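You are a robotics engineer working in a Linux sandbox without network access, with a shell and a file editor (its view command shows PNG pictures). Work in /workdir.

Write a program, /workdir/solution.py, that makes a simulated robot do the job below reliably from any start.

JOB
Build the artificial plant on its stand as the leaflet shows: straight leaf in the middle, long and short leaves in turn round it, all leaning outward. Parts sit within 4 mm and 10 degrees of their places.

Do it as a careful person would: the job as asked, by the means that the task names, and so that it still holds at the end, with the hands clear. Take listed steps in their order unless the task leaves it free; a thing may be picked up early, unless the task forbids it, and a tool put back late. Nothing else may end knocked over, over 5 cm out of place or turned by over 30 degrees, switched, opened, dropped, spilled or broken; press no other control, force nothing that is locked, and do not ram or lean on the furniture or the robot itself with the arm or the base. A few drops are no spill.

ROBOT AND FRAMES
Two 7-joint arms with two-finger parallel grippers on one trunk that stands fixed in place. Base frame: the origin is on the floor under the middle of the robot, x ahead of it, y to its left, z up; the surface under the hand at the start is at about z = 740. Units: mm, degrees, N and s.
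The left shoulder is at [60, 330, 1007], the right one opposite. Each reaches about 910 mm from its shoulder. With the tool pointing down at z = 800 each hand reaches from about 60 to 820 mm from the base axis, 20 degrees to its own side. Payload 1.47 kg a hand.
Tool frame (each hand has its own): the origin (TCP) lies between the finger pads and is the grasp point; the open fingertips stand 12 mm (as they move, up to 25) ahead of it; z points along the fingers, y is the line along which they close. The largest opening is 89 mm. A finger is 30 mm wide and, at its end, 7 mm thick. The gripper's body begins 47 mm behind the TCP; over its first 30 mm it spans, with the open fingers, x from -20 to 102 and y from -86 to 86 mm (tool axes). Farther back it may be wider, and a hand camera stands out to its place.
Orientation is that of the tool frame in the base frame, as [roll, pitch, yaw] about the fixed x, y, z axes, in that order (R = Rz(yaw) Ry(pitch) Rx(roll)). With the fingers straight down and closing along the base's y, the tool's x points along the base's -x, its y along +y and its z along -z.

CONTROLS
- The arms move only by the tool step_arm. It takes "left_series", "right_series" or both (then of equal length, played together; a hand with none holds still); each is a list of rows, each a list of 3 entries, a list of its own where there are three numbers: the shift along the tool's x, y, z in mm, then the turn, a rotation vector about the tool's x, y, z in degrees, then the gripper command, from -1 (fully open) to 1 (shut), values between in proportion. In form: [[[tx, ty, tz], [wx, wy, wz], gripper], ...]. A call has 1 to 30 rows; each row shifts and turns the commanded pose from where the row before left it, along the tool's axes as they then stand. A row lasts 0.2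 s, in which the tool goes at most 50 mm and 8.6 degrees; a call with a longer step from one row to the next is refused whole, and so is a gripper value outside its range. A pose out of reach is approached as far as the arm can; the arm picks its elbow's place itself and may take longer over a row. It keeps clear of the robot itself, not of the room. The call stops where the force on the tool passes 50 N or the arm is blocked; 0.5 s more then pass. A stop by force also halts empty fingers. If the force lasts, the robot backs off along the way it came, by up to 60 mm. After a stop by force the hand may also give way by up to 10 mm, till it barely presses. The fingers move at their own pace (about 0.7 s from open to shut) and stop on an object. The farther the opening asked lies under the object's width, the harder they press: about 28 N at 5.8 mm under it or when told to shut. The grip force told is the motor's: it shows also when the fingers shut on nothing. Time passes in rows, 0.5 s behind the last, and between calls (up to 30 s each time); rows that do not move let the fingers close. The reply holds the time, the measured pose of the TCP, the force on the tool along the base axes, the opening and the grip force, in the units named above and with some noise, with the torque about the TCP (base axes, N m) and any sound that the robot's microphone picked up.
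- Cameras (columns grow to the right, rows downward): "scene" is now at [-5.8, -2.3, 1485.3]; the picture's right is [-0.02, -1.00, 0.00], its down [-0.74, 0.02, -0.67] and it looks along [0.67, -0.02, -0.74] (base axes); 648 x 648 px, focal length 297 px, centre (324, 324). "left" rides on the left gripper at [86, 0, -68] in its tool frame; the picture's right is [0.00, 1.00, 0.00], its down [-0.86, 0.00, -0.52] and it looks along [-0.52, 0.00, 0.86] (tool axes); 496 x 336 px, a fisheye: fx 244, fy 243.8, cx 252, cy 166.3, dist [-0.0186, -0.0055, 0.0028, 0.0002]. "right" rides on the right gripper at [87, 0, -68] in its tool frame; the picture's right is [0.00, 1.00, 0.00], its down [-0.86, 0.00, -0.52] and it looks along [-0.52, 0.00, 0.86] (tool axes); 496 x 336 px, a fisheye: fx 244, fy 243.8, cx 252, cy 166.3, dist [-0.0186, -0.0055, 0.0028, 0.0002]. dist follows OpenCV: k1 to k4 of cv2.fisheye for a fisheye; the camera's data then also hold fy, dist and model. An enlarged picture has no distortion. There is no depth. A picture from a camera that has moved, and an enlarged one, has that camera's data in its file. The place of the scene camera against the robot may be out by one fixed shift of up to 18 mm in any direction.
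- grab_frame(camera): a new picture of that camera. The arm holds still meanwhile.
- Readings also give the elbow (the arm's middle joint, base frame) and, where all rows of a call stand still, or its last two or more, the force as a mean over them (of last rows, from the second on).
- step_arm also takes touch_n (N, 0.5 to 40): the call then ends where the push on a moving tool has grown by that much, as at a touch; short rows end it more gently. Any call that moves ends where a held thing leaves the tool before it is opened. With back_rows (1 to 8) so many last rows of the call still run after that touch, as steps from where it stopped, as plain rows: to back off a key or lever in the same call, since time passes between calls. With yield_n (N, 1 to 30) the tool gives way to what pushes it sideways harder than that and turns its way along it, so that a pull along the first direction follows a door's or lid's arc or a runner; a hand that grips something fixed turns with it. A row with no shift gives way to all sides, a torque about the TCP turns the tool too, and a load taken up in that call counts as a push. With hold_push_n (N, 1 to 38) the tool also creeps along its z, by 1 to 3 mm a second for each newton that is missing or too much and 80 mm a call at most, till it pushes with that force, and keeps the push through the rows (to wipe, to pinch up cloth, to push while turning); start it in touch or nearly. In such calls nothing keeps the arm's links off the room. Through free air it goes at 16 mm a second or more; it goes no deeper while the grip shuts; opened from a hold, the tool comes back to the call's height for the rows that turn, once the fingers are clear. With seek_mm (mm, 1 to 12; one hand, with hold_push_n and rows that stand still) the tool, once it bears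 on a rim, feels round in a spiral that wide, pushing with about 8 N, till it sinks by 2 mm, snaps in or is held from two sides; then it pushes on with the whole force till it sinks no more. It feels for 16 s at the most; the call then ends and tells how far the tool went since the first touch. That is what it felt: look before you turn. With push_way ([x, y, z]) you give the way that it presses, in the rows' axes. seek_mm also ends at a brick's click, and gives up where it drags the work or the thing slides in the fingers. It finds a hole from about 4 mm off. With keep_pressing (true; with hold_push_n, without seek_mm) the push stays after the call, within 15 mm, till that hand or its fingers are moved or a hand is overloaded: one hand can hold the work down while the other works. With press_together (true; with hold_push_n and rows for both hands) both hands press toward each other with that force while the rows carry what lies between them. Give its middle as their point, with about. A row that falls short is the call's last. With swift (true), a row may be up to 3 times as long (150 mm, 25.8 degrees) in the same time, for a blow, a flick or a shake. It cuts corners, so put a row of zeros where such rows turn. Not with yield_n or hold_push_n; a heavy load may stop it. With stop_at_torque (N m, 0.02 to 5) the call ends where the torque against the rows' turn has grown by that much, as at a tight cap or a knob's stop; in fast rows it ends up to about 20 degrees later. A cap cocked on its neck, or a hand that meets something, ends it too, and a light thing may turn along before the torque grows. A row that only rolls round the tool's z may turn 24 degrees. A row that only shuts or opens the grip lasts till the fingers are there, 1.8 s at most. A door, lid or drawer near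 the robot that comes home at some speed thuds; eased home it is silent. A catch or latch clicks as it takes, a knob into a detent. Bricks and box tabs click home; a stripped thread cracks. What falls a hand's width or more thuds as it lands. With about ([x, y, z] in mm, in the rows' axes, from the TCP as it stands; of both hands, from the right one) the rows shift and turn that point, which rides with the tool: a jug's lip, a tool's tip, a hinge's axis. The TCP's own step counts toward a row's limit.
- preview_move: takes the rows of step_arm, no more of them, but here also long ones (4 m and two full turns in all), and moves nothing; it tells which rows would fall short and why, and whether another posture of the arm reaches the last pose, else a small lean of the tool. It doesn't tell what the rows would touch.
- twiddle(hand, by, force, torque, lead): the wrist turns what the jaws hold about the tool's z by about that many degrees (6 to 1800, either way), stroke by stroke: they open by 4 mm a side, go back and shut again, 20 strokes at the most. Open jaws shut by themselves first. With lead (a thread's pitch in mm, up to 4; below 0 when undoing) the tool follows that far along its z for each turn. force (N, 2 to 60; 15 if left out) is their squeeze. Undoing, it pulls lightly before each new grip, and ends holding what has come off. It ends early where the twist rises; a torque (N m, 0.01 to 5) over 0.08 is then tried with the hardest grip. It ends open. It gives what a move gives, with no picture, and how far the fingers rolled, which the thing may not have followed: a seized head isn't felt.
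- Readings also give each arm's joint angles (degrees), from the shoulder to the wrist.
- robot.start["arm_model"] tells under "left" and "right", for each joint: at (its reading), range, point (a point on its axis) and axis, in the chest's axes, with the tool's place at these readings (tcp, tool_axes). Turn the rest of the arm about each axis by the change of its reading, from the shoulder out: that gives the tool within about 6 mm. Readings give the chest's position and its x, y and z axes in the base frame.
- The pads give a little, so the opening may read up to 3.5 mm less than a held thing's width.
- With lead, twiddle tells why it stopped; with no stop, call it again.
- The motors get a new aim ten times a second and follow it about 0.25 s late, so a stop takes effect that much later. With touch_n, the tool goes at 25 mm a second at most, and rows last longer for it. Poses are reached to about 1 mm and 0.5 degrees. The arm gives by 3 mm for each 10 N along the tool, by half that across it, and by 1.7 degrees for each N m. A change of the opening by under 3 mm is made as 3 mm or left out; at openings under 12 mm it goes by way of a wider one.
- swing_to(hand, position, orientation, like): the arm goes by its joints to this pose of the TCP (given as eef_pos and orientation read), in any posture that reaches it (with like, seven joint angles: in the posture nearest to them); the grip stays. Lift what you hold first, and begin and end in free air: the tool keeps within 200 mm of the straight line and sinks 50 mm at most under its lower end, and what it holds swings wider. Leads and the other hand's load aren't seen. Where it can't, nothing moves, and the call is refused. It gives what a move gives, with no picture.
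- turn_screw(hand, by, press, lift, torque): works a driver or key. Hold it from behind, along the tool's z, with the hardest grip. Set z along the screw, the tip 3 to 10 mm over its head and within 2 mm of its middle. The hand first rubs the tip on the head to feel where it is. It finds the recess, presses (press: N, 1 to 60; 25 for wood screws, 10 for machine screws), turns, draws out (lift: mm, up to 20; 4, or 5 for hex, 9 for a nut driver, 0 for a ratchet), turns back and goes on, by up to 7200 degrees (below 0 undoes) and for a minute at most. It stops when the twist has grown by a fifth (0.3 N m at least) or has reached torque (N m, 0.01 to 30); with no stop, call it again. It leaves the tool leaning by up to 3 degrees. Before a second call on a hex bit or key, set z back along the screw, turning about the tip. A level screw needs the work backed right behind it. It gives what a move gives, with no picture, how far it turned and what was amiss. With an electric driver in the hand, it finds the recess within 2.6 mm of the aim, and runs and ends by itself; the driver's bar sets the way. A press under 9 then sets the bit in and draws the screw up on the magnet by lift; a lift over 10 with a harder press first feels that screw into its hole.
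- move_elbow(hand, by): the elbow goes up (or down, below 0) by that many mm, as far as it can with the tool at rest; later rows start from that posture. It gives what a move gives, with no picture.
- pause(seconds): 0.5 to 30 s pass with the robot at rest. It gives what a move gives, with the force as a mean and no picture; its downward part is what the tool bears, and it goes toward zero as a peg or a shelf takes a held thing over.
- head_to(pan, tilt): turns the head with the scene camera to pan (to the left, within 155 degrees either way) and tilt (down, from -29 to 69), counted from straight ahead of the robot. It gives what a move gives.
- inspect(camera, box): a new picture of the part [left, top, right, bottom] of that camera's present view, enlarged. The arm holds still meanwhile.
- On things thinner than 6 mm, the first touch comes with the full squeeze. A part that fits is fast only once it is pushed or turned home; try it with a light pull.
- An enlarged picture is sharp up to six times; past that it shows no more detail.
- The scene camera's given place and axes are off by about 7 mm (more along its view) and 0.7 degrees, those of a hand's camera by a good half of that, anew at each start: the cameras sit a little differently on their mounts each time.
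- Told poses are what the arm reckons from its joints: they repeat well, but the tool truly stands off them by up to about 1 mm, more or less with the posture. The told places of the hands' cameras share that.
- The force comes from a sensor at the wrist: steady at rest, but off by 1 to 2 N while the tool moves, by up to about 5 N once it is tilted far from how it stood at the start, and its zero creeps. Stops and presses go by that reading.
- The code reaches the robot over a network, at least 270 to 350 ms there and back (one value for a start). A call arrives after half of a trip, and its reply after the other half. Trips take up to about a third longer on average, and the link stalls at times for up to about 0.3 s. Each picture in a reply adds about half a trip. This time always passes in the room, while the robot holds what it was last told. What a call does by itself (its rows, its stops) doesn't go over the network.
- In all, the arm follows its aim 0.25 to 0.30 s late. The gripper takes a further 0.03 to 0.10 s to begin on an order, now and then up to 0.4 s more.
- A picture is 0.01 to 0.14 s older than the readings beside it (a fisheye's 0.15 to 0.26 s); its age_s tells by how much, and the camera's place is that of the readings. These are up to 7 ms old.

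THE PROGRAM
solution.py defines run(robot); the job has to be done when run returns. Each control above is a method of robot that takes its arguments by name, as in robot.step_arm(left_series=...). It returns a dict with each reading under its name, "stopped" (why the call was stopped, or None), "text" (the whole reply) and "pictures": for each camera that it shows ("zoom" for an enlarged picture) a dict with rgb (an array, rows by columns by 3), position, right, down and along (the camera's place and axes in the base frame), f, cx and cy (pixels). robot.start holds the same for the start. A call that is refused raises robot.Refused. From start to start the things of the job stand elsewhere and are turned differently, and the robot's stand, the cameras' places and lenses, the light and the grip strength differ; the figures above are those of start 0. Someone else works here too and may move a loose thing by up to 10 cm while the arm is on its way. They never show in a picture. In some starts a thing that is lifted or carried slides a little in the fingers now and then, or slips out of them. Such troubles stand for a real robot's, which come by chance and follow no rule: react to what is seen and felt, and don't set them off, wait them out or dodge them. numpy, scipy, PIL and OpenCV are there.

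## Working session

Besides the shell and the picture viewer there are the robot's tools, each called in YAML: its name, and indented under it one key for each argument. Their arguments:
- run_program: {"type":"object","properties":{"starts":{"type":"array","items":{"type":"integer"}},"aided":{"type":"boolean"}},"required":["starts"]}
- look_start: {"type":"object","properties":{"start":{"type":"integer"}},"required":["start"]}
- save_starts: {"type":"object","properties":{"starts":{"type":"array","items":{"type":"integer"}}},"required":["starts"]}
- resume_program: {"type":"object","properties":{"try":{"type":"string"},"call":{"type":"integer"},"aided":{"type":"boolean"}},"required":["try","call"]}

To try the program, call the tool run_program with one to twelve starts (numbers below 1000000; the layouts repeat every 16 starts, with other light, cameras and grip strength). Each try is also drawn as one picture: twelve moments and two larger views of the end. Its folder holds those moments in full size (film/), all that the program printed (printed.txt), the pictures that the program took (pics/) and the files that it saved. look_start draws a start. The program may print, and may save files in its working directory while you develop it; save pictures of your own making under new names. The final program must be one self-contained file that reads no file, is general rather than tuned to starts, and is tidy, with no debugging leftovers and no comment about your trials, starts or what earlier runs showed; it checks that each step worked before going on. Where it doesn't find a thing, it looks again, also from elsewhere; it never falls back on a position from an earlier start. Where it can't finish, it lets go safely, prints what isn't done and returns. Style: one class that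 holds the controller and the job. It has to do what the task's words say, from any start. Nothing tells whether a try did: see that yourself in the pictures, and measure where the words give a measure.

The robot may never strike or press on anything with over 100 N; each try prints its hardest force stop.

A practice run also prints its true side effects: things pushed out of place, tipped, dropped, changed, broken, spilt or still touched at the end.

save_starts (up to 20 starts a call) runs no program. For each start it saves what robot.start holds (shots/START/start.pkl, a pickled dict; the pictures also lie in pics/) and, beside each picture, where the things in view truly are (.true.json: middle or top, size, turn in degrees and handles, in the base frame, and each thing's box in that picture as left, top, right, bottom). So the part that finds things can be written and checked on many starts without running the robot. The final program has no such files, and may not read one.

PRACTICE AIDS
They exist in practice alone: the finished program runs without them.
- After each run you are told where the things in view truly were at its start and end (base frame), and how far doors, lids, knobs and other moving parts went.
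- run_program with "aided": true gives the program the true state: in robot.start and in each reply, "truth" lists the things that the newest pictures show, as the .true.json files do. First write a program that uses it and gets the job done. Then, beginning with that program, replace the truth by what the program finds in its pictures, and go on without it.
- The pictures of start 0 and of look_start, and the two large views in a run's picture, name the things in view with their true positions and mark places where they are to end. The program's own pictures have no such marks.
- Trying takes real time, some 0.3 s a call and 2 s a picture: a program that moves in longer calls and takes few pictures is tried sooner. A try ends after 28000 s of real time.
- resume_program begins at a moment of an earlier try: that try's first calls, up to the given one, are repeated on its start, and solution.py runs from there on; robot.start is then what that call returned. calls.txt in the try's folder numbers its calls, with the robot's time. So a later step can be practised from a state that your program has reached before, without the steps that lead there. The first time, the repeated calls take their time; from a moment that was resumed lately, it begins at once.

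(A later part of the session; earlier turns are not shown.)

```bash
cd /workdir; dev/seg 020_start18 0 130 120 | grep -v "^ #" | head -50;  dev/seg 020_start18 490 512 140 | grep -v "step\|swin"; dev/seg 020_start18 846 858 190;  dev/seg 020_start18 992 999 140 | grep -v "step\|swin"
```

```text
== survey [0] @ 0
leaflet 7.20
disc [0.47 0.13 0.20 0.08 0.08 0.06 0.12 0.10 0.15 0.10 0.06 0.06]
calibrate 8 0.38 [ 525.2 -225.1 764.1] [-0. 0. 57.3] [[[-0.9 -1.9 6.4] [-0. 0.1 0.3]] [[ 1.4 -3.7 -2.4] [ 0.1 -0.3 -0.2]
leaflet 7.74
disc [0.59 0.09 0.05 0.10 0.05 0.08 0.09 0.05 0.05 0.05 0.06 0.05]
pot [0.64 0.04 0.02 0.01 0.04 0.01 0.02 0.02 0.01 0.01 0.02 0.01]
weight [0.48 0.06 0.10 0.05 0.05 0.10 0.13 0.10 0.03 0.05 0.03]
stand [0.50 0.09 0.15 0.12 0.03 0.03 0.05 0.05 0.03 0.10 0.03 0.03]
rack [222. 60.] [ 726.3 -271.3 740. ] 89.57 0.42
rack [168. 57.] [754.6 235.7 740. ] 90.06 0.38
leaf 0.54 0 17649 2276 [ 784. -396. 755.] [ 0.9 0.5 -0. ] 5 straight 0.59
leaf 0.54 0 13421 1931 [479. 27. 756.] [ 0.3 0.9 -0.1] 4 long 0.65
leaf 0.54 0 10011 1900 [ 787. -214. 753.] [-0.1 -1. 0. ] 5 long 0.58
leaf 0.54 0 6369 1322 [739. 424. 752.] [-0.2 -1. -0. ] 5 short 0.71
leaf 0.54 0 4661 1190 [700. 140. 753.] [-0.3 0.9 -0. ] 5 short 0.67
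leaf 0.54 0 3061 1486 [771. 237. 827.] [ 0.2 -0. 1. ] 5 short 0.70
leaf 0.54 0 1122 306 [ 696. -384. 752.] [ 0.2 -1. 0.1] 5 long 0.41
leaf 0.54 0 816 39 [ 558. -199. 765.] [-0.2 0.2 1. ] 4 short -0.78
leaf 0.54 0 777 46 [ 492. -228. 765.] [-0.1 1. 0.2] 3 short 0.01
leaf 0.54 0 731 227 [690. 252. 931.] [-0. 0.1 1. ] 3 short 0.00
leaf 0.54 0 504 36 [ 562. -239. 767.] [ 0.2 -0.3 -0.9] 5 short -0.59
leaf 0.54 0 468 34 [ 912. -177. 769.] [-0.6 0.1 0.8] 0 None 0
leaf 0.54 2 1122 306 [ 697. -386. 752.] [ 0.3 -1. 0.1] 5 straight 0.26
leaf 0.54 2 816 52 [ 543. -193. 765.] [-0.9 0.4 0.2] 4 long 0.01
leaf 0.54 2 764 46 [ 492. -230. 766.] [-0.1 1. 0.2] 2 short 0.01
leaf 0.54 2 718 235 [690. 252. 931.] [-0. 0.1 1. ] 5 short 0.00
leaf 0.54 2 483 64 [ 702. -423. 794.] [ 0.1 0.1 -1. ] 5 short 0.20
leaf 0.54 2 419 36 [ 562. -239. 767.] [ 0.2 -0.3 -0.9] 5 short 0.00
leaf 0.45 0 1122 306 [ 697. -384. 752.] [ 0.2 -1. 0.1] 5 straight 0.25
leaf 0.45 0 816 52 [ 541. -192. 765.] [-0.9 0.4 0.2] 3 long 0.01
leaf 0.45 0 764 46 [ 492. -228. 765.] [-0.1 1. 0.2] 3 short 0.02
leaf 0.45 0 718 220 [690. 252. 930.] [-0.1 0.1 1. ] 5 short 0.00
leaf 0.45 0 498 36 [ 912. -178. 768.] [-0.5 0.1 0.8] 0 None 0
leaf 0.45 0 462 36 [ 562. -239. 767.] [ 0.2 -0.3 -0.9] 5 short 0.00
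leaf 0.45 0 426 53 [ 702. -424. 799.] [ 0.1 -0. -1. ] 5 short 0.17
leaf 0.45 0 373 125 [ 734. -338. 928.] [-0.2 0.3 0.9] 5 long 0.01
leaf 0.45 0 248 16 [ 882. -145. 756.] [-1. 0. 0.3] 0 None 0
leaf 0.45 0 232 19 [ 532. -264. 765.] [-0.4 0.2 0.9] 3 short 0.01
leaf 0.45 0 213 13 [ 721. -452. 756.] [ 0.3 -0.1 -1. ] 5 short 0.10
leaf 0.45 0 200 28 [ 514. -218. 809.] [ 0.3 -0.2 -0.9] 3 long 0.03
leaf 0.33 0 1122 308 [ 697. -386. 752.] [ 0.3 -1. 0.1] 5 straight 0.28
leaf 0.33 0 814 53 [ 544. -193. 766.] [-0.9 0.4 0.2] 4 short 0.00
leaf 0.33 0 761 52 [ 507. -253. 766.] [ 0.9 -0.4 -0.1] 3 short 0.00
leaf 0.33 0 709 238 [690. 252. 932.] [0. 0.1 1. ] 5 long 0.00
leaf 0.33 0 471 64 [ 702. -423. 794.] [ 0.1 0.1 -1. ] 5 short 0.20
leaf 0.33 0 407 36 [ 562. -239. 767.] [ 0.2 -0.3 -0.9] 5 short 0.00
leaf 0.33 0 371 35 [ 912. -178. 768.] [-0.5 0.1 0.8] 0 None 0
leaf 0.33 0 336 27 [ 490. -208. 767.] [ 0.3 -0.2 -0.9] 3 short 0.01
leaf 0.33 0 309 125 [ 734. -338. 928.] [-0.2 0.3 0.9] 5 long 0.01
 #492 shot 146 left
 #494 shot 147 left
refit long leaf 2 2 0.53 [-1. 0.2 0.8] 3.07
== advance [long] @ 494
 #497 shot 148 right
 #499 shot 149 right
leaf 0.54 0 280 143 [ 707. -426. 757.] [-0.2 0. -1. ] 2 long 0.35
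leaf 0.54 0 137 31 [ 788. -402. 748.] [-0.9 -0.5 -0. ] 2 short 0.18
leaf 0.54 0 106 15 [ 719. -451. 755.] [0.1 0. 1. ] 2 long 0.35
leaf 0.54 0 91 14 [ 791. -391. 765.] [ 0.9 0.5 -0. ] 2 straight 0.08
leaf 0.54 0 77 14 [ 702. -401. 789.] [0. 0.3 0.9] 2 long 0.35
leaf 0.54 0 63 44 [ 729. -456. 885.] [0.9 0.2 0.3] 2 straight 0.11
 #501 shot 150 right
 #503 shot 151 right
leaf 0.54 2 280 139 [ 707. -427. 755.] [ 0.3 -0.8 -0.4] 4 long 0.38
leaf 0.54 2 141 33 [ 794. -398. 750.] [-0.8 -0.6 -0.2] 1 short 0.05
leaf 0.54 2 108 19 [ 717. -435. 776.] [-0.1 0.7 0.7] 4 long 0.38
leaf 0.54 2 89 10 [ 775. -401. 763.] [0.9 0.4 0.1] 4 short 0.19
leaf 0.54 2 79 13 [ 702. -401. 790.] [0. 0.3 0.9] 4 long 0.38
leaf 0.54 2 66 42 [ 730. -455. 887.] [ 1. 0.2 -0. ] 4 short 0.06
leaf 0.45 0 280 137 [ 708. -428. 754.] [ 0.4 -0.9 -0.2] 4 long 0.38
leaf 0.45 0 143 33 [ 794. -398. 750.] [-0.8 -0.6 -0.2] 1 short 0.05
leaf 0.45 0 110 34 [ 710. -420. 781.] [-0.4 0.9 0.3] 4 long 0.38
leaf 0.45 0 76 10 [ 775. -401. 763.] [0.9 0.4 0.1] 4 short 0.19
leaf 0.45 0 66 42 [ 730. -455. 887.] [ 1. 0.2 -0. ] 4 short 0.06
leaf 0.33 0 280 143 [ 707. -426. 757.] [-0.2 0. -1. ] 4 long 0.38
grasp long leaf 3 right 2.48 29.00 [ 0.2 0.6 -0.8] [-25.8 49.1 0. 74.4 43.5 70.5 11.3]
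 #506 shot 152 right
refit long leaf 3 1 0.20 [-0.6 -1.7 0. ] 0.73
TROUBLE the long leaf 3 has moved @ 506
== survey [70] @ 509
 #511 shot 153 left
 #512 shot 154 left
 #846 step l 1 [ 330.2 499.7 1149.7] [-22 -28 -7 113 -3 95 -28] w 24.8 F [-0.4 -0.1 0.5] 
meeting 1.86 [546.1 174. 928.3] [-0.2 -0.9 -0.3] [-0.5 0.4 -0.7] [ 24.8 42. 0. 74.4 37. 85.2 -69.6] [ -8. 28.7 0. 105.2 63.3 91.5 -18.4]
 #847 step r 4 [ 773.2 -375.9 890.7] [ -9 43 12 72 -23 52 -78] w 15.1 F [ 0.2 0.3 -1.5] off 1.35 0.23 
 #848 step r 22 [506.7 63.7 879.3] [ 1 49 38 78 15 76 -62] w 15.1 F [-1. -4.8 -1.1] off 1.50 0.38 
 #849 step r 7 [523.8 43.4 892.1] [ 2 47 36 76 14 78 -57] w 15.1 F [-1. -4.8 -0.8] off 0.22 0.11 
 #850 step l 18 [559.9 238.2 949. ] [-15 31 0 98 59 99 -16] w 24.8 F [ 1.7 -1.3 1.9] off 1.21 0.23 
 #851 shot 286 left
 #852 shot 287 right
refit long leaf 1 2 0.49 [-3.2 3.1 -7.4] 12.44
 #853 step l 20 [ 329.3 500.5 1150.3] [-22 -28 -7 113 -3 95 -29] w 24.8 F [-0.3 0. -0.1] off 0.91 0.42 
meeting 1.82 [648. 104.7 895.7] [-0.1 -1. -0.2] [-0.1 0.2 -1. ] [ 24.4 37.2 0. 78.7 12.4 63.5 -58.1] [ -1.3 49.2 0. 81.8 75.5 89.9 -34.4]
 #854 step r 7 [628.4 -28.3 886.8] [ 8 39 24 79 -4 62 -49] w 14.8 F [-0.5 -1.3 -1.1] off 0.94 0.24 
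 #855 step l 25 [ 334.1 497.2 1148. ] [-22 -28 -7 113 -3 95 -28] w 24.8 F [-0.5 -0.3 0.5] stopped in row 1 (right hand): the held thing left the tool; the commanded pose is now the measured 
TROUBLE the other hand could not come to it @ 855
 #856 step l 1 [ 334. 497.2 1148.2] [-22 -28 -7 113 -3 95 -28] w 24.8 F [-0.5 -0.3 0.5] off 0.22 0.14 
 #857 step r 1 [628.3 -29. 887. ] [ 8 39 24 79 -4 62 -49] w 16.1 F [-0.3 -1.6 -1.2] 
 #858 step r 4 [632.1 -38.9 935.9] [ 7 37 24 75 -3 69 -50] w 16.1 F [-0.3 -1.6 -1.2] off 1.01 0.00 
 #992 shot 330 right
 #994 shot 331 right
refit straight leaf 1 2 0.47 [ 1.4 -2.4 -3.5] 1.70
== advance [straight] @ 994
 #996 shot 332 right
 #998 shot 333 right
leaf 0.54 0 51 51 [350. -7. 911.] [-0.1 0. -1. ] 0 None 0
leaf 0.54 2 51 51 [350. -7. 911.] [-0.1 0. -1. ] 0 None 0
leaf 0.45 0 51 51 [350. -7. 911.] [-0.1 0. -1. ] 0 None 0
leaf 0.33 0 51 51 [350. -7. 911.] [-0.1 0. -1. ] 0 None 0
TROUBLE the straight leaf 1 is not where it was thought to be @ 998
```

```bash
cd /workdir; ls; ls dev; wc -l dev/p*.py; cat dev/build.sh; cat dev/p0_geo.py dev/p1_shapes.py
```

```text
__pycache__
dev
pics
runs
shots
solution.py
start0
base.py
build.sh
ck.py
ed.py
kin.py
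lg
off.py
p0_geo.py
p1_shapes.py
p2_arm.py
p3_eye.py
p4_job.py
seg
shape.py
shape2.py
sheet.py
show.py
sum
tail.py
v.py
  145 dev/p0_geo.py
  206 dev/p1_shapes.py
  237 dev/p2_arm.py
  324 dev/p3_eye.py
  630 dev/p4_job.py
 1542 total
#!/bin/bash
# usage: build.sh "<python body of MODE(P)>" [checkpoint.pkl]
cd /workdir; cat dev/p0_geo.py dev/p1_shapes.py dev/p2_arm.py dev/p3_eye.py dev/p4_job.py dev/tail.py > solution.py
printf 'def MODE(P):\n    %s\n' "${1:-P.build()}" >> solution.py
python - "$2" >> solution.py <<'F'
import sys,base64,zlib
print('CK = %r' % (base64.b64encode(zlib.compress(open(sys.argv[1],'rb').read())).decode() if sys.argv[1] else ''))
F
python -m py_compile solution.py && wc -l solution.py
"""Builds the artificial plant: stand, pot, weight, pebble disc, then seven leaves.

Lengths are in mm and angles in radians; a pose is a 4 x 4 matrix in the base frame.
"""
from types import SimpleNamespace

import cv2
import numpy as np
from scipy import ndimage
from scipy.interpolate import CubicSpline
from scipy.optimize import least_squares
from scipy.sparse.csgraph import dijkstra
from scipy.spatial import cKDTree
from scipy.spatial.distance import cdist
from scipy.spatial.transform import Rotation

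X, Y, Z = np.eye(3)
PLANE = np.array([1, 1j, 0])
DEG = np.pi / 180
TABLE = 740.0
SIDE = {"left": 1.0, "right": -1.0}
OTHER = {"left": "right", "right": "left"}


class Trouble(Exception):
    """A step did not work out."""


def nearer_hand(point):
    return "left" if point[1] > 0 else "right"


def unit(v):
    v = np.asarray(v, float)
    return v / np.maximum(np.linalg.norm(v, axis=-1, keepdims=True), 1e-12)


def pose(place=(0, 0, 0), turn=(0, 0, 0)):
    """A pose from a place and a rotation vector or matrix."""
    T = np.eye(4)
    T[:3, :3] = turn if np.ndim(turn) == 2 else cv2.Rodrigues(np.array(turn, float))[0]
    T[:3, 3] = place
    return T


def facing(place, z, x):
    """A pose whose z axis is z and whose x axis is as near to x as it can be."""
    z = unit(z)
    y = unit(np.cross(z, x))
    return pose(place, np.column_stack([np.cross(y, z), y, z]))


def inverse(T):
    return pose(-T[:3, :3].T @ T[:3, 3], T[:3, :3].T)


def apply(T, points):
    return np.asarray(points) @ T[:3, :3].T + T[:3, 3]


def carried(poses, balls):
    """Balls, each as middle and radius, as they lie at each of these poses."""
    middles = balls[:, :3] @ poses[..., :3, :3].swapaxes(-1, -2) + poses[..., None, :3, 3]
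    return as_balls(middles, balls[:, 3])


def as_balls(middles, radius):
    return np.concatenate([middles, (np.zeros(np.shape(middles)[:-1]) + radius)[..., None]], -1)


def underside(balls):
    return (balls[..., 2] - balls[..., 3]).min(-1)


def shifted(T, by):
    return pose(by) @ T


def moved(T, frame, change):
    """A pose after a shift along a frame's axes and a turn about them."""
    return frame @ pose(change[:3], change[3:]) @ inverse(frame) @ T


def turn_of(T):
    return Rotation.from_matrix(T[..., :3, :3]).as_rotvec()


def apart(A, B):
    """The distance and the angle between two poses."""
    return np.linalg.norm(A[:3, 3] - B[:3, 3]), np.linalg.norm(turn_of(inverse(A) @ B))


def close(A, B, distance, degrees):
    return bool(np.all(np.less(apart(A, B), [distance, degrees * DEG])))


def between(A, B, shares):
    turn = turn_of(inverse(A) @ B)
    return np.array([shifted(A, k * (B - A)[:3, 3]) @ pose(turn=k * turn) for k in shares])


def heading(angle):
    return np.array([np.cos(angle), np.sin(angle), 0.0])


def level(numbers):
    """Level vectors from complex numbers."""
    return np.stack([numbers.real, numbers.imag, 0 * numbers.real], -1)


def yaw_of(T):
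    return np.arctan2(T[1, 0], T[0, 0])


def grid(*axes):
    return np.stack(np.meshgrid(*axes, indexing="ij"), -1).reshape(-1, len(axes)).astype(float)


def circle(radius, height, count=24):
    a = np.arange(count) * 2 * np.pi / count
    return np.column_stack([radius * np.cos(a), radius * np.sin(a), np.full(count, float(height))])


def loft(rings):
    """The convex edges of the solid through these rings, each as middle and two face normals."""
    rings = np.asarray(rings, float)
    ahead = np.roll(rings, -1, 1)
    sides = unit(np.cross(ahead[1:] - rings[:-1], rings[1:] - ahead[:-1]))
    caps = unit(np.cross(rings, ahead).sum(1))[:, None] + np.zeros_like(rings)
    faces = np.concatenate([-caps[:1], sides, caps[-1:]])
    edges = np.concatenate([
        np.concatenate([(rings[1:] + rings[:-1]) / 2, np.roll(sides, 1, 1), sides, rings[1:] - rings[:-1]], -1),
        np.concatenate([(rings + ahead) / 2, faces[1:], faces[:-1], ahead - rings], -1)]).reshape(-1, 4, 3)
    return edges[(np.cross(edges[:, 1], edges[:, 2]) * unit(edges[:, 3])).sum(1) > 1e-3, :3]


def painted(points, outward):
    """Edges of a patch of colour on a level face, in the form that loft gives."""
    return np.stack([points, 0.02 * outward + Z, 0.02 * outward - Z], 1)


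def placed(T, edges):
    edges = edges @ T[:3, :3].T
    edges[:, 0] += T[:3, 3]
    return edges


BLADES = {"short": (114.8, 15.0, 17.4, 20.8), "long": (159.8, 16.3, 15.0, 14.2), "straight": (184.7, 15.8, 0.0, 0.0)}
WIDTHS = CubicSpline([0, 0.1, 0.2, 0.35, 0.5, 0.65, 0.8, 0.9, 1], [0.465, 0.635, 0.787, 0.946, 1, 0.937, 0.728, 0.485, 0.02])
PEG = 23.0
SLOT_RADIUS = 40.0
SOCKET_HEIGHT = 17.0
DISC_HEIGHT = 25.0
RACK_HEIGHT = 28.0
SITE_RADIUS = 100.0
STEPS = ["stand", "pot", "weight", "disc"] + 3 * ["short"] + 3 * ["long"] + ["straight"]
# What a part rests on, how high above that thing's origin, and from how much higher it is lowered.
SEATS = {"pot": ("stand", 41, 45), "weight": ("pot", 5.5, 110), "disc": ("pot", 87, 50)}
# From how high above its place a leaf comes down between the others.
ENTRY = {"short": 60, "long": 135, "straight": 175}


def midrib(kind, share):
    """The pose on a blade's middle line at this share of its length, z toward the tip."""
    top, _, lean, curl = BLADES[kind]
    return facing([0, lean * share + curl * share ** 2, 12 + (top - 12) * share], [0, lean + 2 * curl * share, top - 12], X)


def oblong(half_x, half_y, height, count=3):
    along, ones = np.linspace(-1, 1, count, endpoint=False), np.ones(count)
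    return np.column_stack([half_x * np.r_[ones, -along, -ones, along], half_y * np.r_[along, ones, -along, -ones],
                            np.full(4 * count, float(height))])


def lathe(radii, heights, levels, count=24):
    return [circle(np.interp(h, heights, radii), h, count) for h in np.linspace(heights[0], heights[-1], levels)]


def wire(start, end, levels):
    return [apply(facing(start, end - start, Y + 0.01), ring)
            for ring in lathe([2.8, 2.8], [0, np.linalg.norm(end - start)], levels, 8)]


def shape(colour, solids, extra=()):
    """What the cameras look for (edges in a colour) and what the arms keep clear of (a cloud of points)."""
    return SimpleNamespace(colour=colour, edges=np.concatenate([loft(rings) for rings in solids]), green=np.zeros((0, 3)),
                           cloud=np.vstack([np.reshape(rings, (-1, 3)) for rings in [*solids, *extra]]))


def leaf_shape(kind):
    """A leaf with its origin where the peg meets the collar, z along the peg and y the way it leans."""
    if kind == "straight":
        peg = [circle(2.4, -22.7, 12)] + lathe([3.9, 3.9], [-21.2, 0], 7, 12)
    else:
        peg = [oblong(5.6, 2.0, height) for height in np.linspace(-PEG, 0, 8)]
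    across = np.array([1, 0.5, 0, -0.5, -1, -1, -0.5, 0, 0.5, 1])
    blade = []
    for share in np.linspace(0, 1, 33):
        half = BLADES[kind][1] * WIDTHS(share)
        section = np.column_stack([half * across, np.repeat([0.45, -0.45], 5) - 0.16 * half * across ** 2, 0 * across])
        blade.append(apply(midrib(kind, share), section))
    body = shape("green", [peg, lathe([7.45, 7.45, 4.5], [0, 14, 22], 9, 16), blade])
    body.green = np.vstack([body.cloud, *[(section[:4] + section[1:5]) / 2 for section in blade]])
    body.foot = SimpleNamespace(colour="green", edges=body.edges[body.edges[:, 0, 2] < 12])
    return body


def stand_shape():
    """The stand with its origin on the table and x toward a leg."""
    hub, wires = 36.5 * Z, []
    for way in map(heading, np.arange(3) * 120 * DEG):
        wires += [wire(hub + 52 * way, end, 10) for end in (hub, 63.5 * way + 67 * Z, 78.6 * way + 3 * Z)]
    ring = circle(52, 36.5, 18)
    return shape("dark", wires + [wire(a, b, 4) for a, b in zip(ring, np.roll(ring, 1, 0))])


def disc_shape():
    """The disc with its origin in its top face and x toward a slot; it is known by the slots' frames."""
    socket = lathe([10.2, 10.2], [0, SOCKET_HEIGHT], 6, 24)
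    body = shape("green", [lathe([58, 58], [-DISC_HEIGHT, 0], 4, 48), socket], [circle(radius, 0, radius) for radius in (20, 30, 40, 50)])
    along = np.linspace(-0.7, 0.7, 5)[:, None]
    frame = np.concatenate([painted(SLOT_RADIUS * X + out * far + along * side, np.tile(out, (5, 1)))
                            for out, far, side in ((X, 5.95, 9.45 * Y), (-X, 5.95, 9.45 * Y),
                                                   (Y, 9.45, 5.95 * X), (-Y, 9.45, 5.95 * X))])
    body.edges = np.concatenate([placed(pose(turn=k * 60 * DEG * Z), frame) for k in range(6)])
    body.green = np.vstack([body.edges[:, 0], *lathe([9, 9], [0, SOCKET_HEIGHT], 6, 16)])
    body.mouths = SimpleNamespace(colour="green", edges=np.concatenate([body.edges, loft(socket)]))
    return body


def board(across, up):
    """A point of the leaflet's sloping board, from the middle of its lower edge."""
    return np.multiply.outer(across, Y) + np.multiply.outer(up, [0.5, 0, 0.866])


def leaflet_shape():
    across, up, depth = grid(np.linspace(-210, 210, 43), np.linspace(0, 306, 31), np.linspace(0, 1, 14)).T
    points = board(across, up) + np.outer(depth * (193 - up * 0.6), X)
    return SimpleNamespace(cloud=points[(depth == 0) | (abs(across) == 210)])


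def rack_shape(length, width):
    """A wooden rack; its cloud stands a little proud of it."""
    body = shape("wood", [[oblong(length / 2, width / 2, height, 16) for height in (0, 14, RACK_HEIGHT)]])
    points = grid(*[np.linspace(-side / 2 - 1.5, side / 2 + 1.5, int(side / 4)) for side in (length, width)], np.linspace(4, RACK_HEIGHT, 5))
    body.cloud = points[(abs(points) == points.max(0)).any(1)]
    return body


SHAPES = {
    "leaflet": leaflet_shape(),
    "stand": stand_shape(),
    "pot": shape("red", [lathe([50.2, 54, 57.6, 62.3, 64.5, 65.8], [0, 20, 40, 60, 78, 97.6], 13, 48)]),
    "weight": shape("grey", [lathe([45, 45], [0, 22], 4, 48), lathe([10, 10], [22, 52], 7, 16)],
                    [circle(radius, 22, radius) for radius in (20, 28, 36)]),
    "disc": disc_shape(),
    **{kind: leaf_shape(kind) for kind in BLADES},
}

# What marks a thing from above: a height, and rings (colour, inner and outer radius, weight) at that height.
TARGETS = {
    "disc": (DISC_HEIGHT, [("dark", 0, 56, 1), ("dark", 64, 80, -1), ("green", 33, 47, 2), ("red", 0, 56, -1)]),
    "pot": (97, [("red", 0, 62, 1), ("red", 72, 90, -1)]),
    "weight": (50, [("dark", 0, 8, 1), ("dark", 18, 40, -1), ("green", 0, 25, -2), ("red", 0, 40, -1)]),
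    "stand": (36.5, [("dark", 49, 55, 1), ("dark", 36, 44, -0.5), ("dark", 60, 68, -0.5)]),
}
SYMMETRY = {"disc": 60 * DEG, "stand": 120 * DEG}
# Patches of colour in the leaflet's drawings: colour, place across and up the board.
PRINT = [("red", 83, 202), ("red", -20, 51), ("green", -20, 95), ("green", -141, 104), ("green", -113, 85),
         ("green", -111, 51), ("green", -171, 51), ("green", -141, 35), ("green", 170, 93), ("green", 80, 90)]
CELL = 3.0
CELLS = grid(np.arange(200, 1060, CELL), np.arange(-690, 690, CELL), [TABLE]).reshape(-1, 460, 3).astype(np.float32)
# How readily a fit shifts and turns a thing: on the table, anywhere, or with its blade between the pads (in the tool's axes).
FLAT = np.array([10, 10, 0, 0, 0, 0.2])
FREE = np.array([10, 10, 10, 0.2, 0.2, 0.2])
PINCHED = np.array([5, 0.7, 5, 0.03, 0.15, 0.003])

# Where the cameras go for the survey (x, y to the own side, z, slant forward), and the parts of their view that are used.
STATIONS = [(380, 420, 1230, 0), (660, 420, 1200, 0), (660, 130, 1200, 0), (380, 130, 1230, 0), (510, 290, 1280, 0.45)]
TILES = [(90, 10, 262, 220), (242, 10, 414, 220)]

OPEN = 89.0
CAMERA = pose([86.5, 0, -68], np.column_stack([Y, unit([-0.855, 0, -0.52]), unit([-0.52, 0, 0.855])]))
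# Behind the fingers, as balls: the wrist, the camera on its bracket, the box opposite to it and the plug.
HAND = [[0, 0, -175, 48], [0, 0, -205, 50], [0, 0, -240, 52], [86, 0, -68, 28], [82, 0, -92, 26], [55, 0, -125, 22],
        [-42, 0, -103, 30], [0, 52, -172, 17]]
MAST = as_balls(grid([-30], [0], np.arange(760, 1560, 50)), 50)


def fingertip(opening):
    """How far the fingertips stand ahead of the TCP."""
    return np.sqrt(55 ** 2 - (opening / 2 - 10) ** 2) - 29.8


def gripper(opening):
    """The hand as balls in the tool frame."""
    pad, tip = opening / 2, fingertip(opening)
    finger = [[x, pad + y, tip, 0] for x in (-15, 15) for y in (0, 7)]
    for back, radius, count in ((3.5, 3.5, 5), (10, 5, 4), (19, 7, 3), (30, 9, 3), (44, 14, 1)):
        finger += [[x, pad + radius, tip - back, radius] for x in np.linspace(radius - 15, 15 - radius, count)]
    finger += [[0, pad + 18, tip - 61, 17], [0, pad / 2 + 38, tip / 2 - 76, 22], [0, 20, -74, 25], [0, 21, -108, 39], [0, 18, -145, 40]]
    return np.vstack([finger, np.multiply(finger, [1, -1, 1, 1]), HAND])


def collar_grasps():
    """Tool poses on a leaf that take it by the collar, with a cost and the height up to which the pads reach."""
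    tip, heights, grasps = fingertip(15), np.arange(-80, 80), []
    for lean, bite, end in grid(np.arange(-70, 71, 10) * DEG, [4.5, 6.4, 9, 13], [12, 20, 28, 36]):
        T = facing((tip * np.cos(lean) + 15 * abs(np.sin(lean)) - bite) * Y, [0, -np.cos(lean), -np.sin(lean)], Z)
        x, _, z = apply(inverse(T), np.outer(heights, Z)).T
        within_pad = np.min([15 - abs(x), tip - z, z + 37 - tip], 0)
        shift = end - heights[within_pad > 0].max()
        depth = within_pad[abs(heights + shift - 7) < 7].max()
        if depth > 1.5:
            for roll, flip in grid(np.arange(24) * ROLL_STEP, [0, np.pi]):
                blade_in_the_way = max((11 + 0.38 * end) * abs(np.cos(roll)) - 15.6, 0)
                cost = 0.9 * abs(lean) + abs(9 - bite) / 8 + max(5 - depth, 0) / 2 + (end - 12) / 8
                cost += 0.5 * abs(np.sin(roll)) + blade_in_the_way / 3
                grasps.append((pose(turn=roll * Z) @ shifted(T, shift * Z) @ pose(turn=flip * Z), cost, end))
    return [np.array(column) for column in zip(*grasps)]


def blade_grasps(kind):
    """Tool poses on a leaf that take its blade by the faces, from the tip."""
    pad = midrib(kind, 1 - 34 / (BLADES[kind][0] - 12)) @ pose(-0.9 * Y, np.pi * Y)
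    return np.array([pad @ pose(turn=flip * Z) @ pose(-6.5 * Z) for flip in (0, np.pi)])


def leaf_seats(kind):
    """The poses on the disc that are meant for leaves of this kind."""
    return np.array([pose(SOCKET_HEIGHT * Z if kind == "straight" else SLOT_RADIUS * heading(angle), (angle - 90 * DEG) * Z)
                     for angle in np.arange(60 * (kind == "short"), 360, 120) * DEG])


def upright_grasps(kind):
    """Tool poses on the stand (a spoke), the pot (its rim), the weight (its knob) or the disc (its socket), with costs."""
    touch, turns, leans = {"stand": (pose([28, 0, 36.5], np.pi * X) @ pose(-14 * Z), 3, [0, -15, 15, -30, 30]),
                           "pot": (pose([0, 63.2, 86], (np.pi - 4 * DEG) * X) @ pose(-8 * Z), 24, [0, -15, 15, -30, 30]),
                           "weight": (pose(51 * Z, np.pi * X), 24, [0, -15, 15, -30, 30]),
                           "disc": (pose(28 * Z, np.pi * X), 24, [0, -15, 15, -30, 30])}[kind]
    options = grid(np.arange(turns) * 2 * np.pi / turns, [0, np.pi], np.radians(leans))
    about = pose(fingertip(20) * Z)
    poses = [pose(2 * abs(np.sin(lean)) * 7.5 * Z, turn * Z) @ touch @ pose(turn=flip * Z) @ about @ pose(turn=lean * Y) @ inverse(about)
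             for turn, flip, lean in options]
    return np.array(poses), 8 * abs(options[:, 2])


ROLL_STEP = 15 * DEG
COLLAR_GRASPS = collar_grasps()
# For each kind: the opening before the grip, and the least and the most that the jaws read when they hold it.
GRIPS = {"stand": (24, 1.5, 9), "pot": (24, 1, 9), "weight": (40, 16, 23), "disc": (38, 16, 25), **{kind: (29, 1, 29) for kind in BLADES}}
```

```bash
cd /workdir; cat dev/p2_arm.py
```

```text
class Planter:
    """The controller of the two arms and their cameras, and the job."""

    def __init__(self, robot):
        self.robot = robot
        self.state = dict(robot.start)
        self.random = np.random.default_rng(0)
        self.arms = {hand: self.arm_model(hand) for hand in SIDE}
        self.aim = {hand: self.tool(hand) for hand in SIDE}
        self.opening = {hand: OPEN for hand in SIDE}
        self.mount = {hand: np.eye(4) for hand in SIDE}
        self.white = {hand: self.table_colour(self.state["pictures"][hand]["rgb"]) for hand in SIDE}
        self.rest = {hand: self.plan(hand, facing([330, 500 * side, 1150], -Z, X)[None, None])[0][0, 0] for hand, side in SIDE.items()}
        self.things, self.batches = {}, []
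        self.floor, self.inset, self.site, self.caution = TABLE + 270, None, None, 0.0

    # Kinematics

    def arm_model(self, hand):
        model, chest = self.state["arm_model"][hand], np.array(self.state["chest position"])
        axes = unit(model["axis"])
        return SimpleNamespace(at=np.radians(model["at"]), range=np.radians(model["range"]), axes=axes,
                               points=model["point"] + chest, crosses=np.cross(np.eye(3), axes[:, None]),
                               tool=facing(model["tcp"] + chest, model["tool_axes"][2], model["tool_axes"][0]))

    def tool(self, hand):
        turn = Rotation.from_euler("xyz", self.state[hand + "_orientation"], degrees=True)
        return pose(self.state[hand + "_eef_pos"], turn.as_matrix())

    def joints(self, hand):
        return np.radians(self.state[hand + "_joint angles"])

    def links(self, hand, postures):
        """The tool's pose and each joint's point and axis, for each of these postures."""
        arm, T, points, axes = self.arms[hand], np.tile(np.eye(4), (len(postures), 1, 1)), [], []
        joint = T.copy()
        for point, axis, cross, angle in zip(arm.points, arm.axes, arm.crosses, (postures - arm.at).T[..., None, None]):
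            points.append(T[:, :3, :3] @ point + T[:, :3, 3])
            axes.append(T[:, :3, :3] @ axis)
            joint[:, :3, :3] = np.eye(3) + np.sin(angle) * cross + (1 - np.cos(angle)) * (cross @ cross)
            joint[:, :3, 3] = point - joint[:, :3, :3] @ point
            T = T @ joint
        return T @ arm.tool, np.stack(points, 1), np.stack(axes, 1)

    def solve(self, hand, goals, postures):
        """Elbow-up postures for these tool poses, from first guesses, and the strain of each (infinite: out of reach)."""
        q, miss, busy = np.array(postures), np.zeros(len(goals)), np.arange(len(goals))
        free = np.arange(7) != 2
        for _ in range(45):
            T, points, axes = self.links(hand, q[busy])
            error = np.hstack([(goals[busy] - T)[:, :3, 3] / 200, turn_of(goals[busy, :3, :3] @ T[:, :3, :3].swapaxes(1, 2))])
            J = np.concatenate([np.cross(axes, T[:, None, :3, 3] - points) / 200, axes], 2) * free[:, None]
            step = (J @ np.linalg.solve(J.swapaxes(1, 2) @ J + 0.002 * np.eye(6), error[..., None]))[..., 0]
            q[busy] += step * np.minimum(1, 0.4 / (abs(step).max(1, keepdims=True) + 1e-9))
            q[:, 3] = np.maximum(q[:, 3], 24 * DEG)
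            miss[busy] = np.linalg.norm(error, axis=1) * 200
            busy = busy[miss[busy] > 0.2]
            if not len(busy):
                break
        q = (q + np.pi) % (2 * np.pi) - np.pi
        low, high = self.arms[hand].range.T
        low = np.maximum(low, np.radians([-120, -90, -180, 22, -150, 2, -180]))
        high = np.minimum(high, np.radians([120, 110, 180, 172, 150, 160, 180]))
        margin = np.minimum(q - low, high - q)
        strain = 3 * np.exp(-abs(margin) / (15 * DEG)).sum(1) + 0.2 * abs(q[:, 4])
        return q, np.where((miss < 0.5) & (margin.min(1) > 4 * DEG), strain, np.inf)

    def plan(self, hand, tracks):
        """Postures along each track of tool poses, and each track's worst strain."""
        count = len(tracks)
        guesses = np.radians([[0, 0, 0, 100, roll, 70, 0] for roll in (0, 90, -90)]).repeat(count, 0)
        goals, arm = np.tile(tracks[:, 0], (3, 1, 1)), self.arms[hand]
        wrist = goals[:, :3, 3] - 247 * goals[:, :3, 2] - arm.points[0]
        guesses[:, 0] = np.arctan2(wrist[:, 1], wrist[:, 0]) * arm.axes[0, 2]
        q, strain = self.solve(hand, goals, guesses)
        best = strain.reshape(3, count).argmin(0) * count + np.arange(count)
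        postures, strain = [q[best]], strain[best]
        for k in range(1, tracks.shape[1]):
            q, more = self.solve(hand, tracks[:, k], postures[-1])
            strain = np.where(abs(q - postures[-1]).max(1) < 70 * DEG, np.maximum(strain, more), np.inf)
            postures.append(q)
        return np.stack(postures, 1), strain

    # Clearance

    def cloud(self, name):
        return apply(self.things[name].T, self.things[name].shape.cloud)

    def hand_balls(self, hand):
        """The hand and what it holds, in the tool frame."""
        loads = [as_balls(apply(thing.hold, thing.shape.cloud[::7]), 2) for thing in self.things.values() if thing.hand == hand]
        return np.vstack([gripper(self.opening[hand]), *loads])

    def arm_balls(self, hand, postures):
        _, points, axes = self.links(hand, postures)
        shoulder, upper, elbow, wrist = (points[:, k] for k in (1, 2, 3, 5))
        bend = wrist + axes[:, 4] * ((elbow - wrist) * axes[:, 4]).sum(1, keepdims=True)
        middles = [shoulder + 0.75 * (upper - shoulder), elbow]
        middles += [bend + k * (wrist - bend) for k in np.linspace(0.1, 1, 6)]
        middles += [wrist + 52 * axes[:, 5], wrist + 55 * axes[:, 5] + 60 * axes[:, 4]]
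        return as_balls(np.stack(middles, 1), np.array([75, 110, 100, 88, 76, 68, 62, 62, 52, 45]))

    def body(self, hand, posture=None):
        """The whole arm as balls, in its present posture or in the one given."""
        postures = np.array([self.joints(hand) if posture is None else posture])
        tool = self.tool(hand) if posture is None else self.links(hand, postures)[0][0]
        return np.vstack([carried(tool, gripper(self.opening[hand])), self.arm_balls(hand, postures)[0]])

    def room(self, hand, skip=(), other=None, table=True):
        """A function that gives each set of balls its least gap to the things, the table and the rest of the robot."""
        clouds = [self.cloud(name) for name, thing in self.things.items() if name not in skip and thing.hand != hand]
        tree = cKDTree(np.vstack(clouds + [np.zeros((1, 3))]))
        bases = [as_balls(arm.points[0] - grid([0], [0], [0, 100, 200]), 70) for arm in self.arms.values()]
        robot = np.vstack([self.body(OTHER[hand]) if other is None else other, MAST, *bases])

        def gap(balls):
            middles = balls[..., :3].reshape(-1, 3)
            near = np.minimum(tree.query(middles, distance_upper_bound=150)[0], (cdist(middles, robot[:, :3]) - robot[:, 3]).min(1))
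            if table:
                near = np.minimum(near, middles[:, 2] - np.where(abs(middles[:, 1]) > 720, TABLE + 280, self.floor))
            return (near.reshape(balls.shape[:-1]) - balls[..., 3]).min(-1)
        return gap

    def posture_gap(self, hand, postures, gap):
        tools = self.links(hand, postures)[0]
        return np.minimum(gap(carried(tools, self.hand_balls(hand))), gap(self.arm_balls(hand, postures)))

    # Motion

    def note(self, reply):
        self.state.update(reply)
        for thing in self.things.values():
            if thing.hand:
                thing.T = self.tool(thing.hand) @ thing.hold
        return reply["stopped"]

    def follow(self, hand, poses, stride=35.0, **options):
        """Leads the tool through these poses; tells whether it got to the last."""
        way = [self.aim[hand]]
        for goal in poses:
            distance, angle = apart(way[-1], goal)
            count = int(max(distance / stride, angle / (8 * DEG))) + 1
            way.extend(between(way[-1], goal, np.arange(1, count + 1) / count))
        steps = [inverse(now) @ then for now, then in zip(way, way[1:])]
        rows = [[step[:3, 3].tolist(), np.degrees(turn_of(step)).tolist(), 1 - 2 * self.opening[hand] / OPEN] for step in steps]
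        for first in range(0, len(rows), 30):
            if self.note(self.robot.step_arm(**{hand + "_series": rows[first:first + 30]}, **options)):
                break
        tool = self.tool(hand)
        nearest = min(way, key=lambda T: apart(T, tool)[0]) if self.state["stopped"] else way[-1]
        self.aim[hand] = between(nearest, tool, [0.3 if close(nearest, tool, 2.5, 1) else 1])[0]
        return not self.state["stopped"] and close(tool, way[-1], 5, 3)

    def move(self, hand, goal, stride=35.0, **options):
        return self.follow(hand, [goal], stride, **options)

    def jaws(self, hand, opening):
        """Sets the opening and tells the width reached."""
        self.opening[hand] = opening
        self.note(self.robot.step_arm(**{hand + "_series": [[[0, 0, 0], [0, 0, 0], 1 - 2 * opening / OPEN]]}))
        return self.state[hand + "_grip_width"]

    def route(self, hand, goal):
        """The corners of a way through joint space to this posture, with as much room as can be had."""
        start, gap = self.joints(hand), self.room(hand)
        upright = any(thing.hand == hand and thing.kind in TARGETS for thing in self.things.values())
        noise = (self.random.normal(size=(120, 7)) - [0, 0.8, 0, 0.3, 0, 0, 0]) * self.random.uniform(0.1, 1.2, (120, 1))
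        noise *= np.radians([22, 18, 0, 18, 0, 0, 25] if upright else [22, 18, 0, 18, 15, 12, 25])
        noise[:, 5] -= noise[:, 1] + noise[:, 3]
        nodes = start + np.clip(self.random.uniform(-0.4, 1.4, (120, 1)), 0, 1) * (goal - start) + noise
        low, high = np.radians([[-115, -85, -90, 35, -145, 12, -170], [115, 100, 90, 165, 145, 150, 170]])
        nodes = np.vstack([start, goal, np.clip(nodes, low, high)])
        gaps, checked = self.posture_gap(hand, nodes, gap), {}
        weights = np.array([1, 1, 0.5, 0.8, 0.5, 0.5, 0.3])
        for margin in (45, 20, 8):
            needs = np.minimum(margin, gaps - 3)
            usable = (gaps > margin) | (np.arange(len(nodes)) < 2)
            lengths = (cdist(nodes * weights, nodes * weights) + 0.15) * np.outer(usable, usable)
            for _ in range(60):
                way, before = [1], dijkstra(lengths, indices=0, return_predecessors=True)[1]
                while way[0] > 0:
                    way.insert(0, before[way[0]])
                if way[0] < 0:
                    break
                for a, b in zip(way, way[1:]):
                    if (a, b) not in checked:
                        checked[a, b] = self.posture_gap(hand, self.sweep(nodes[a], nodes[b], 1.2 * DEG), gap)
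                    steps = np.arange(len(checked[a, b]))
                    if (checked[a, b] < np.minimum(margin, np.minimum(needs[a] + 2 * steps, needs[b] + 2 * steps[::-1]))).any():
                        lengths[a] *= 1.15
                        lengths[:, b] *= 1.15
                        lengths[a, b] = 0
                        break
                else:
                    return nodes[way[1:]]
        return None

    @staticmethod
    def sweep(start, end, stride):
        return np.linspace(start, end, int(abs(end - start).max() / stride) + 2)

    def travel(self, hand, posture, goal=None):
        """Takes the arm round everything known to this posture, and the tool to its exact pose if one is given."""
        for _ in range(2):
            corners = self.route(hand, posture)
            if corners is None:
                continue
            for corner in corners:
                poses = self.links(hand, self.sweep(self.joints(hand), corner, 6 * DEG))[0][1:]
                if not self.follow(hand, poses) and self.state["stopped"]:
                    return False
                if abs(self.joints(hand) - corner).max() > 40 * DEG or apart(self.tool(hand), poses[-1])[0] > 10:
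                    if not self.swing(hand, corner):
                        break
            else:
                return goal is None or self.move(hand, goal)
        return False

    def swing(self, hand, posture):
        T = self.links(hand, posture[None])[0][0]
        angles = np.degrees([np.arctan2(T[2, 1], T[2, 2]), -np.arcsin(T[2, 0]), yaw_of(T)])
        try:
            self.note(self.robot.swing_to(hand=hand, position=T[:3, 3].tolist(), orientation=angles.tolist(),
                                          like=np.degrees(posture).tolist()))
        except self.robot.Refused:
            return False
        self.aim[hand] = self.tool(hand)
        return not self.state["stopped"]

    def reach(self, hand, goal):
        postures, strain = self.plan(hand, goal[None, None])
        return np.isfinite(strain[0]) and self.travel(hand, postures[0, 0])

    def park(self, hand):
        return close(self.tool(hand), self.links(hand, self.rest[hand][None])[0][0], 20, 10) or self.travel(hand, self.rest[hand])
```

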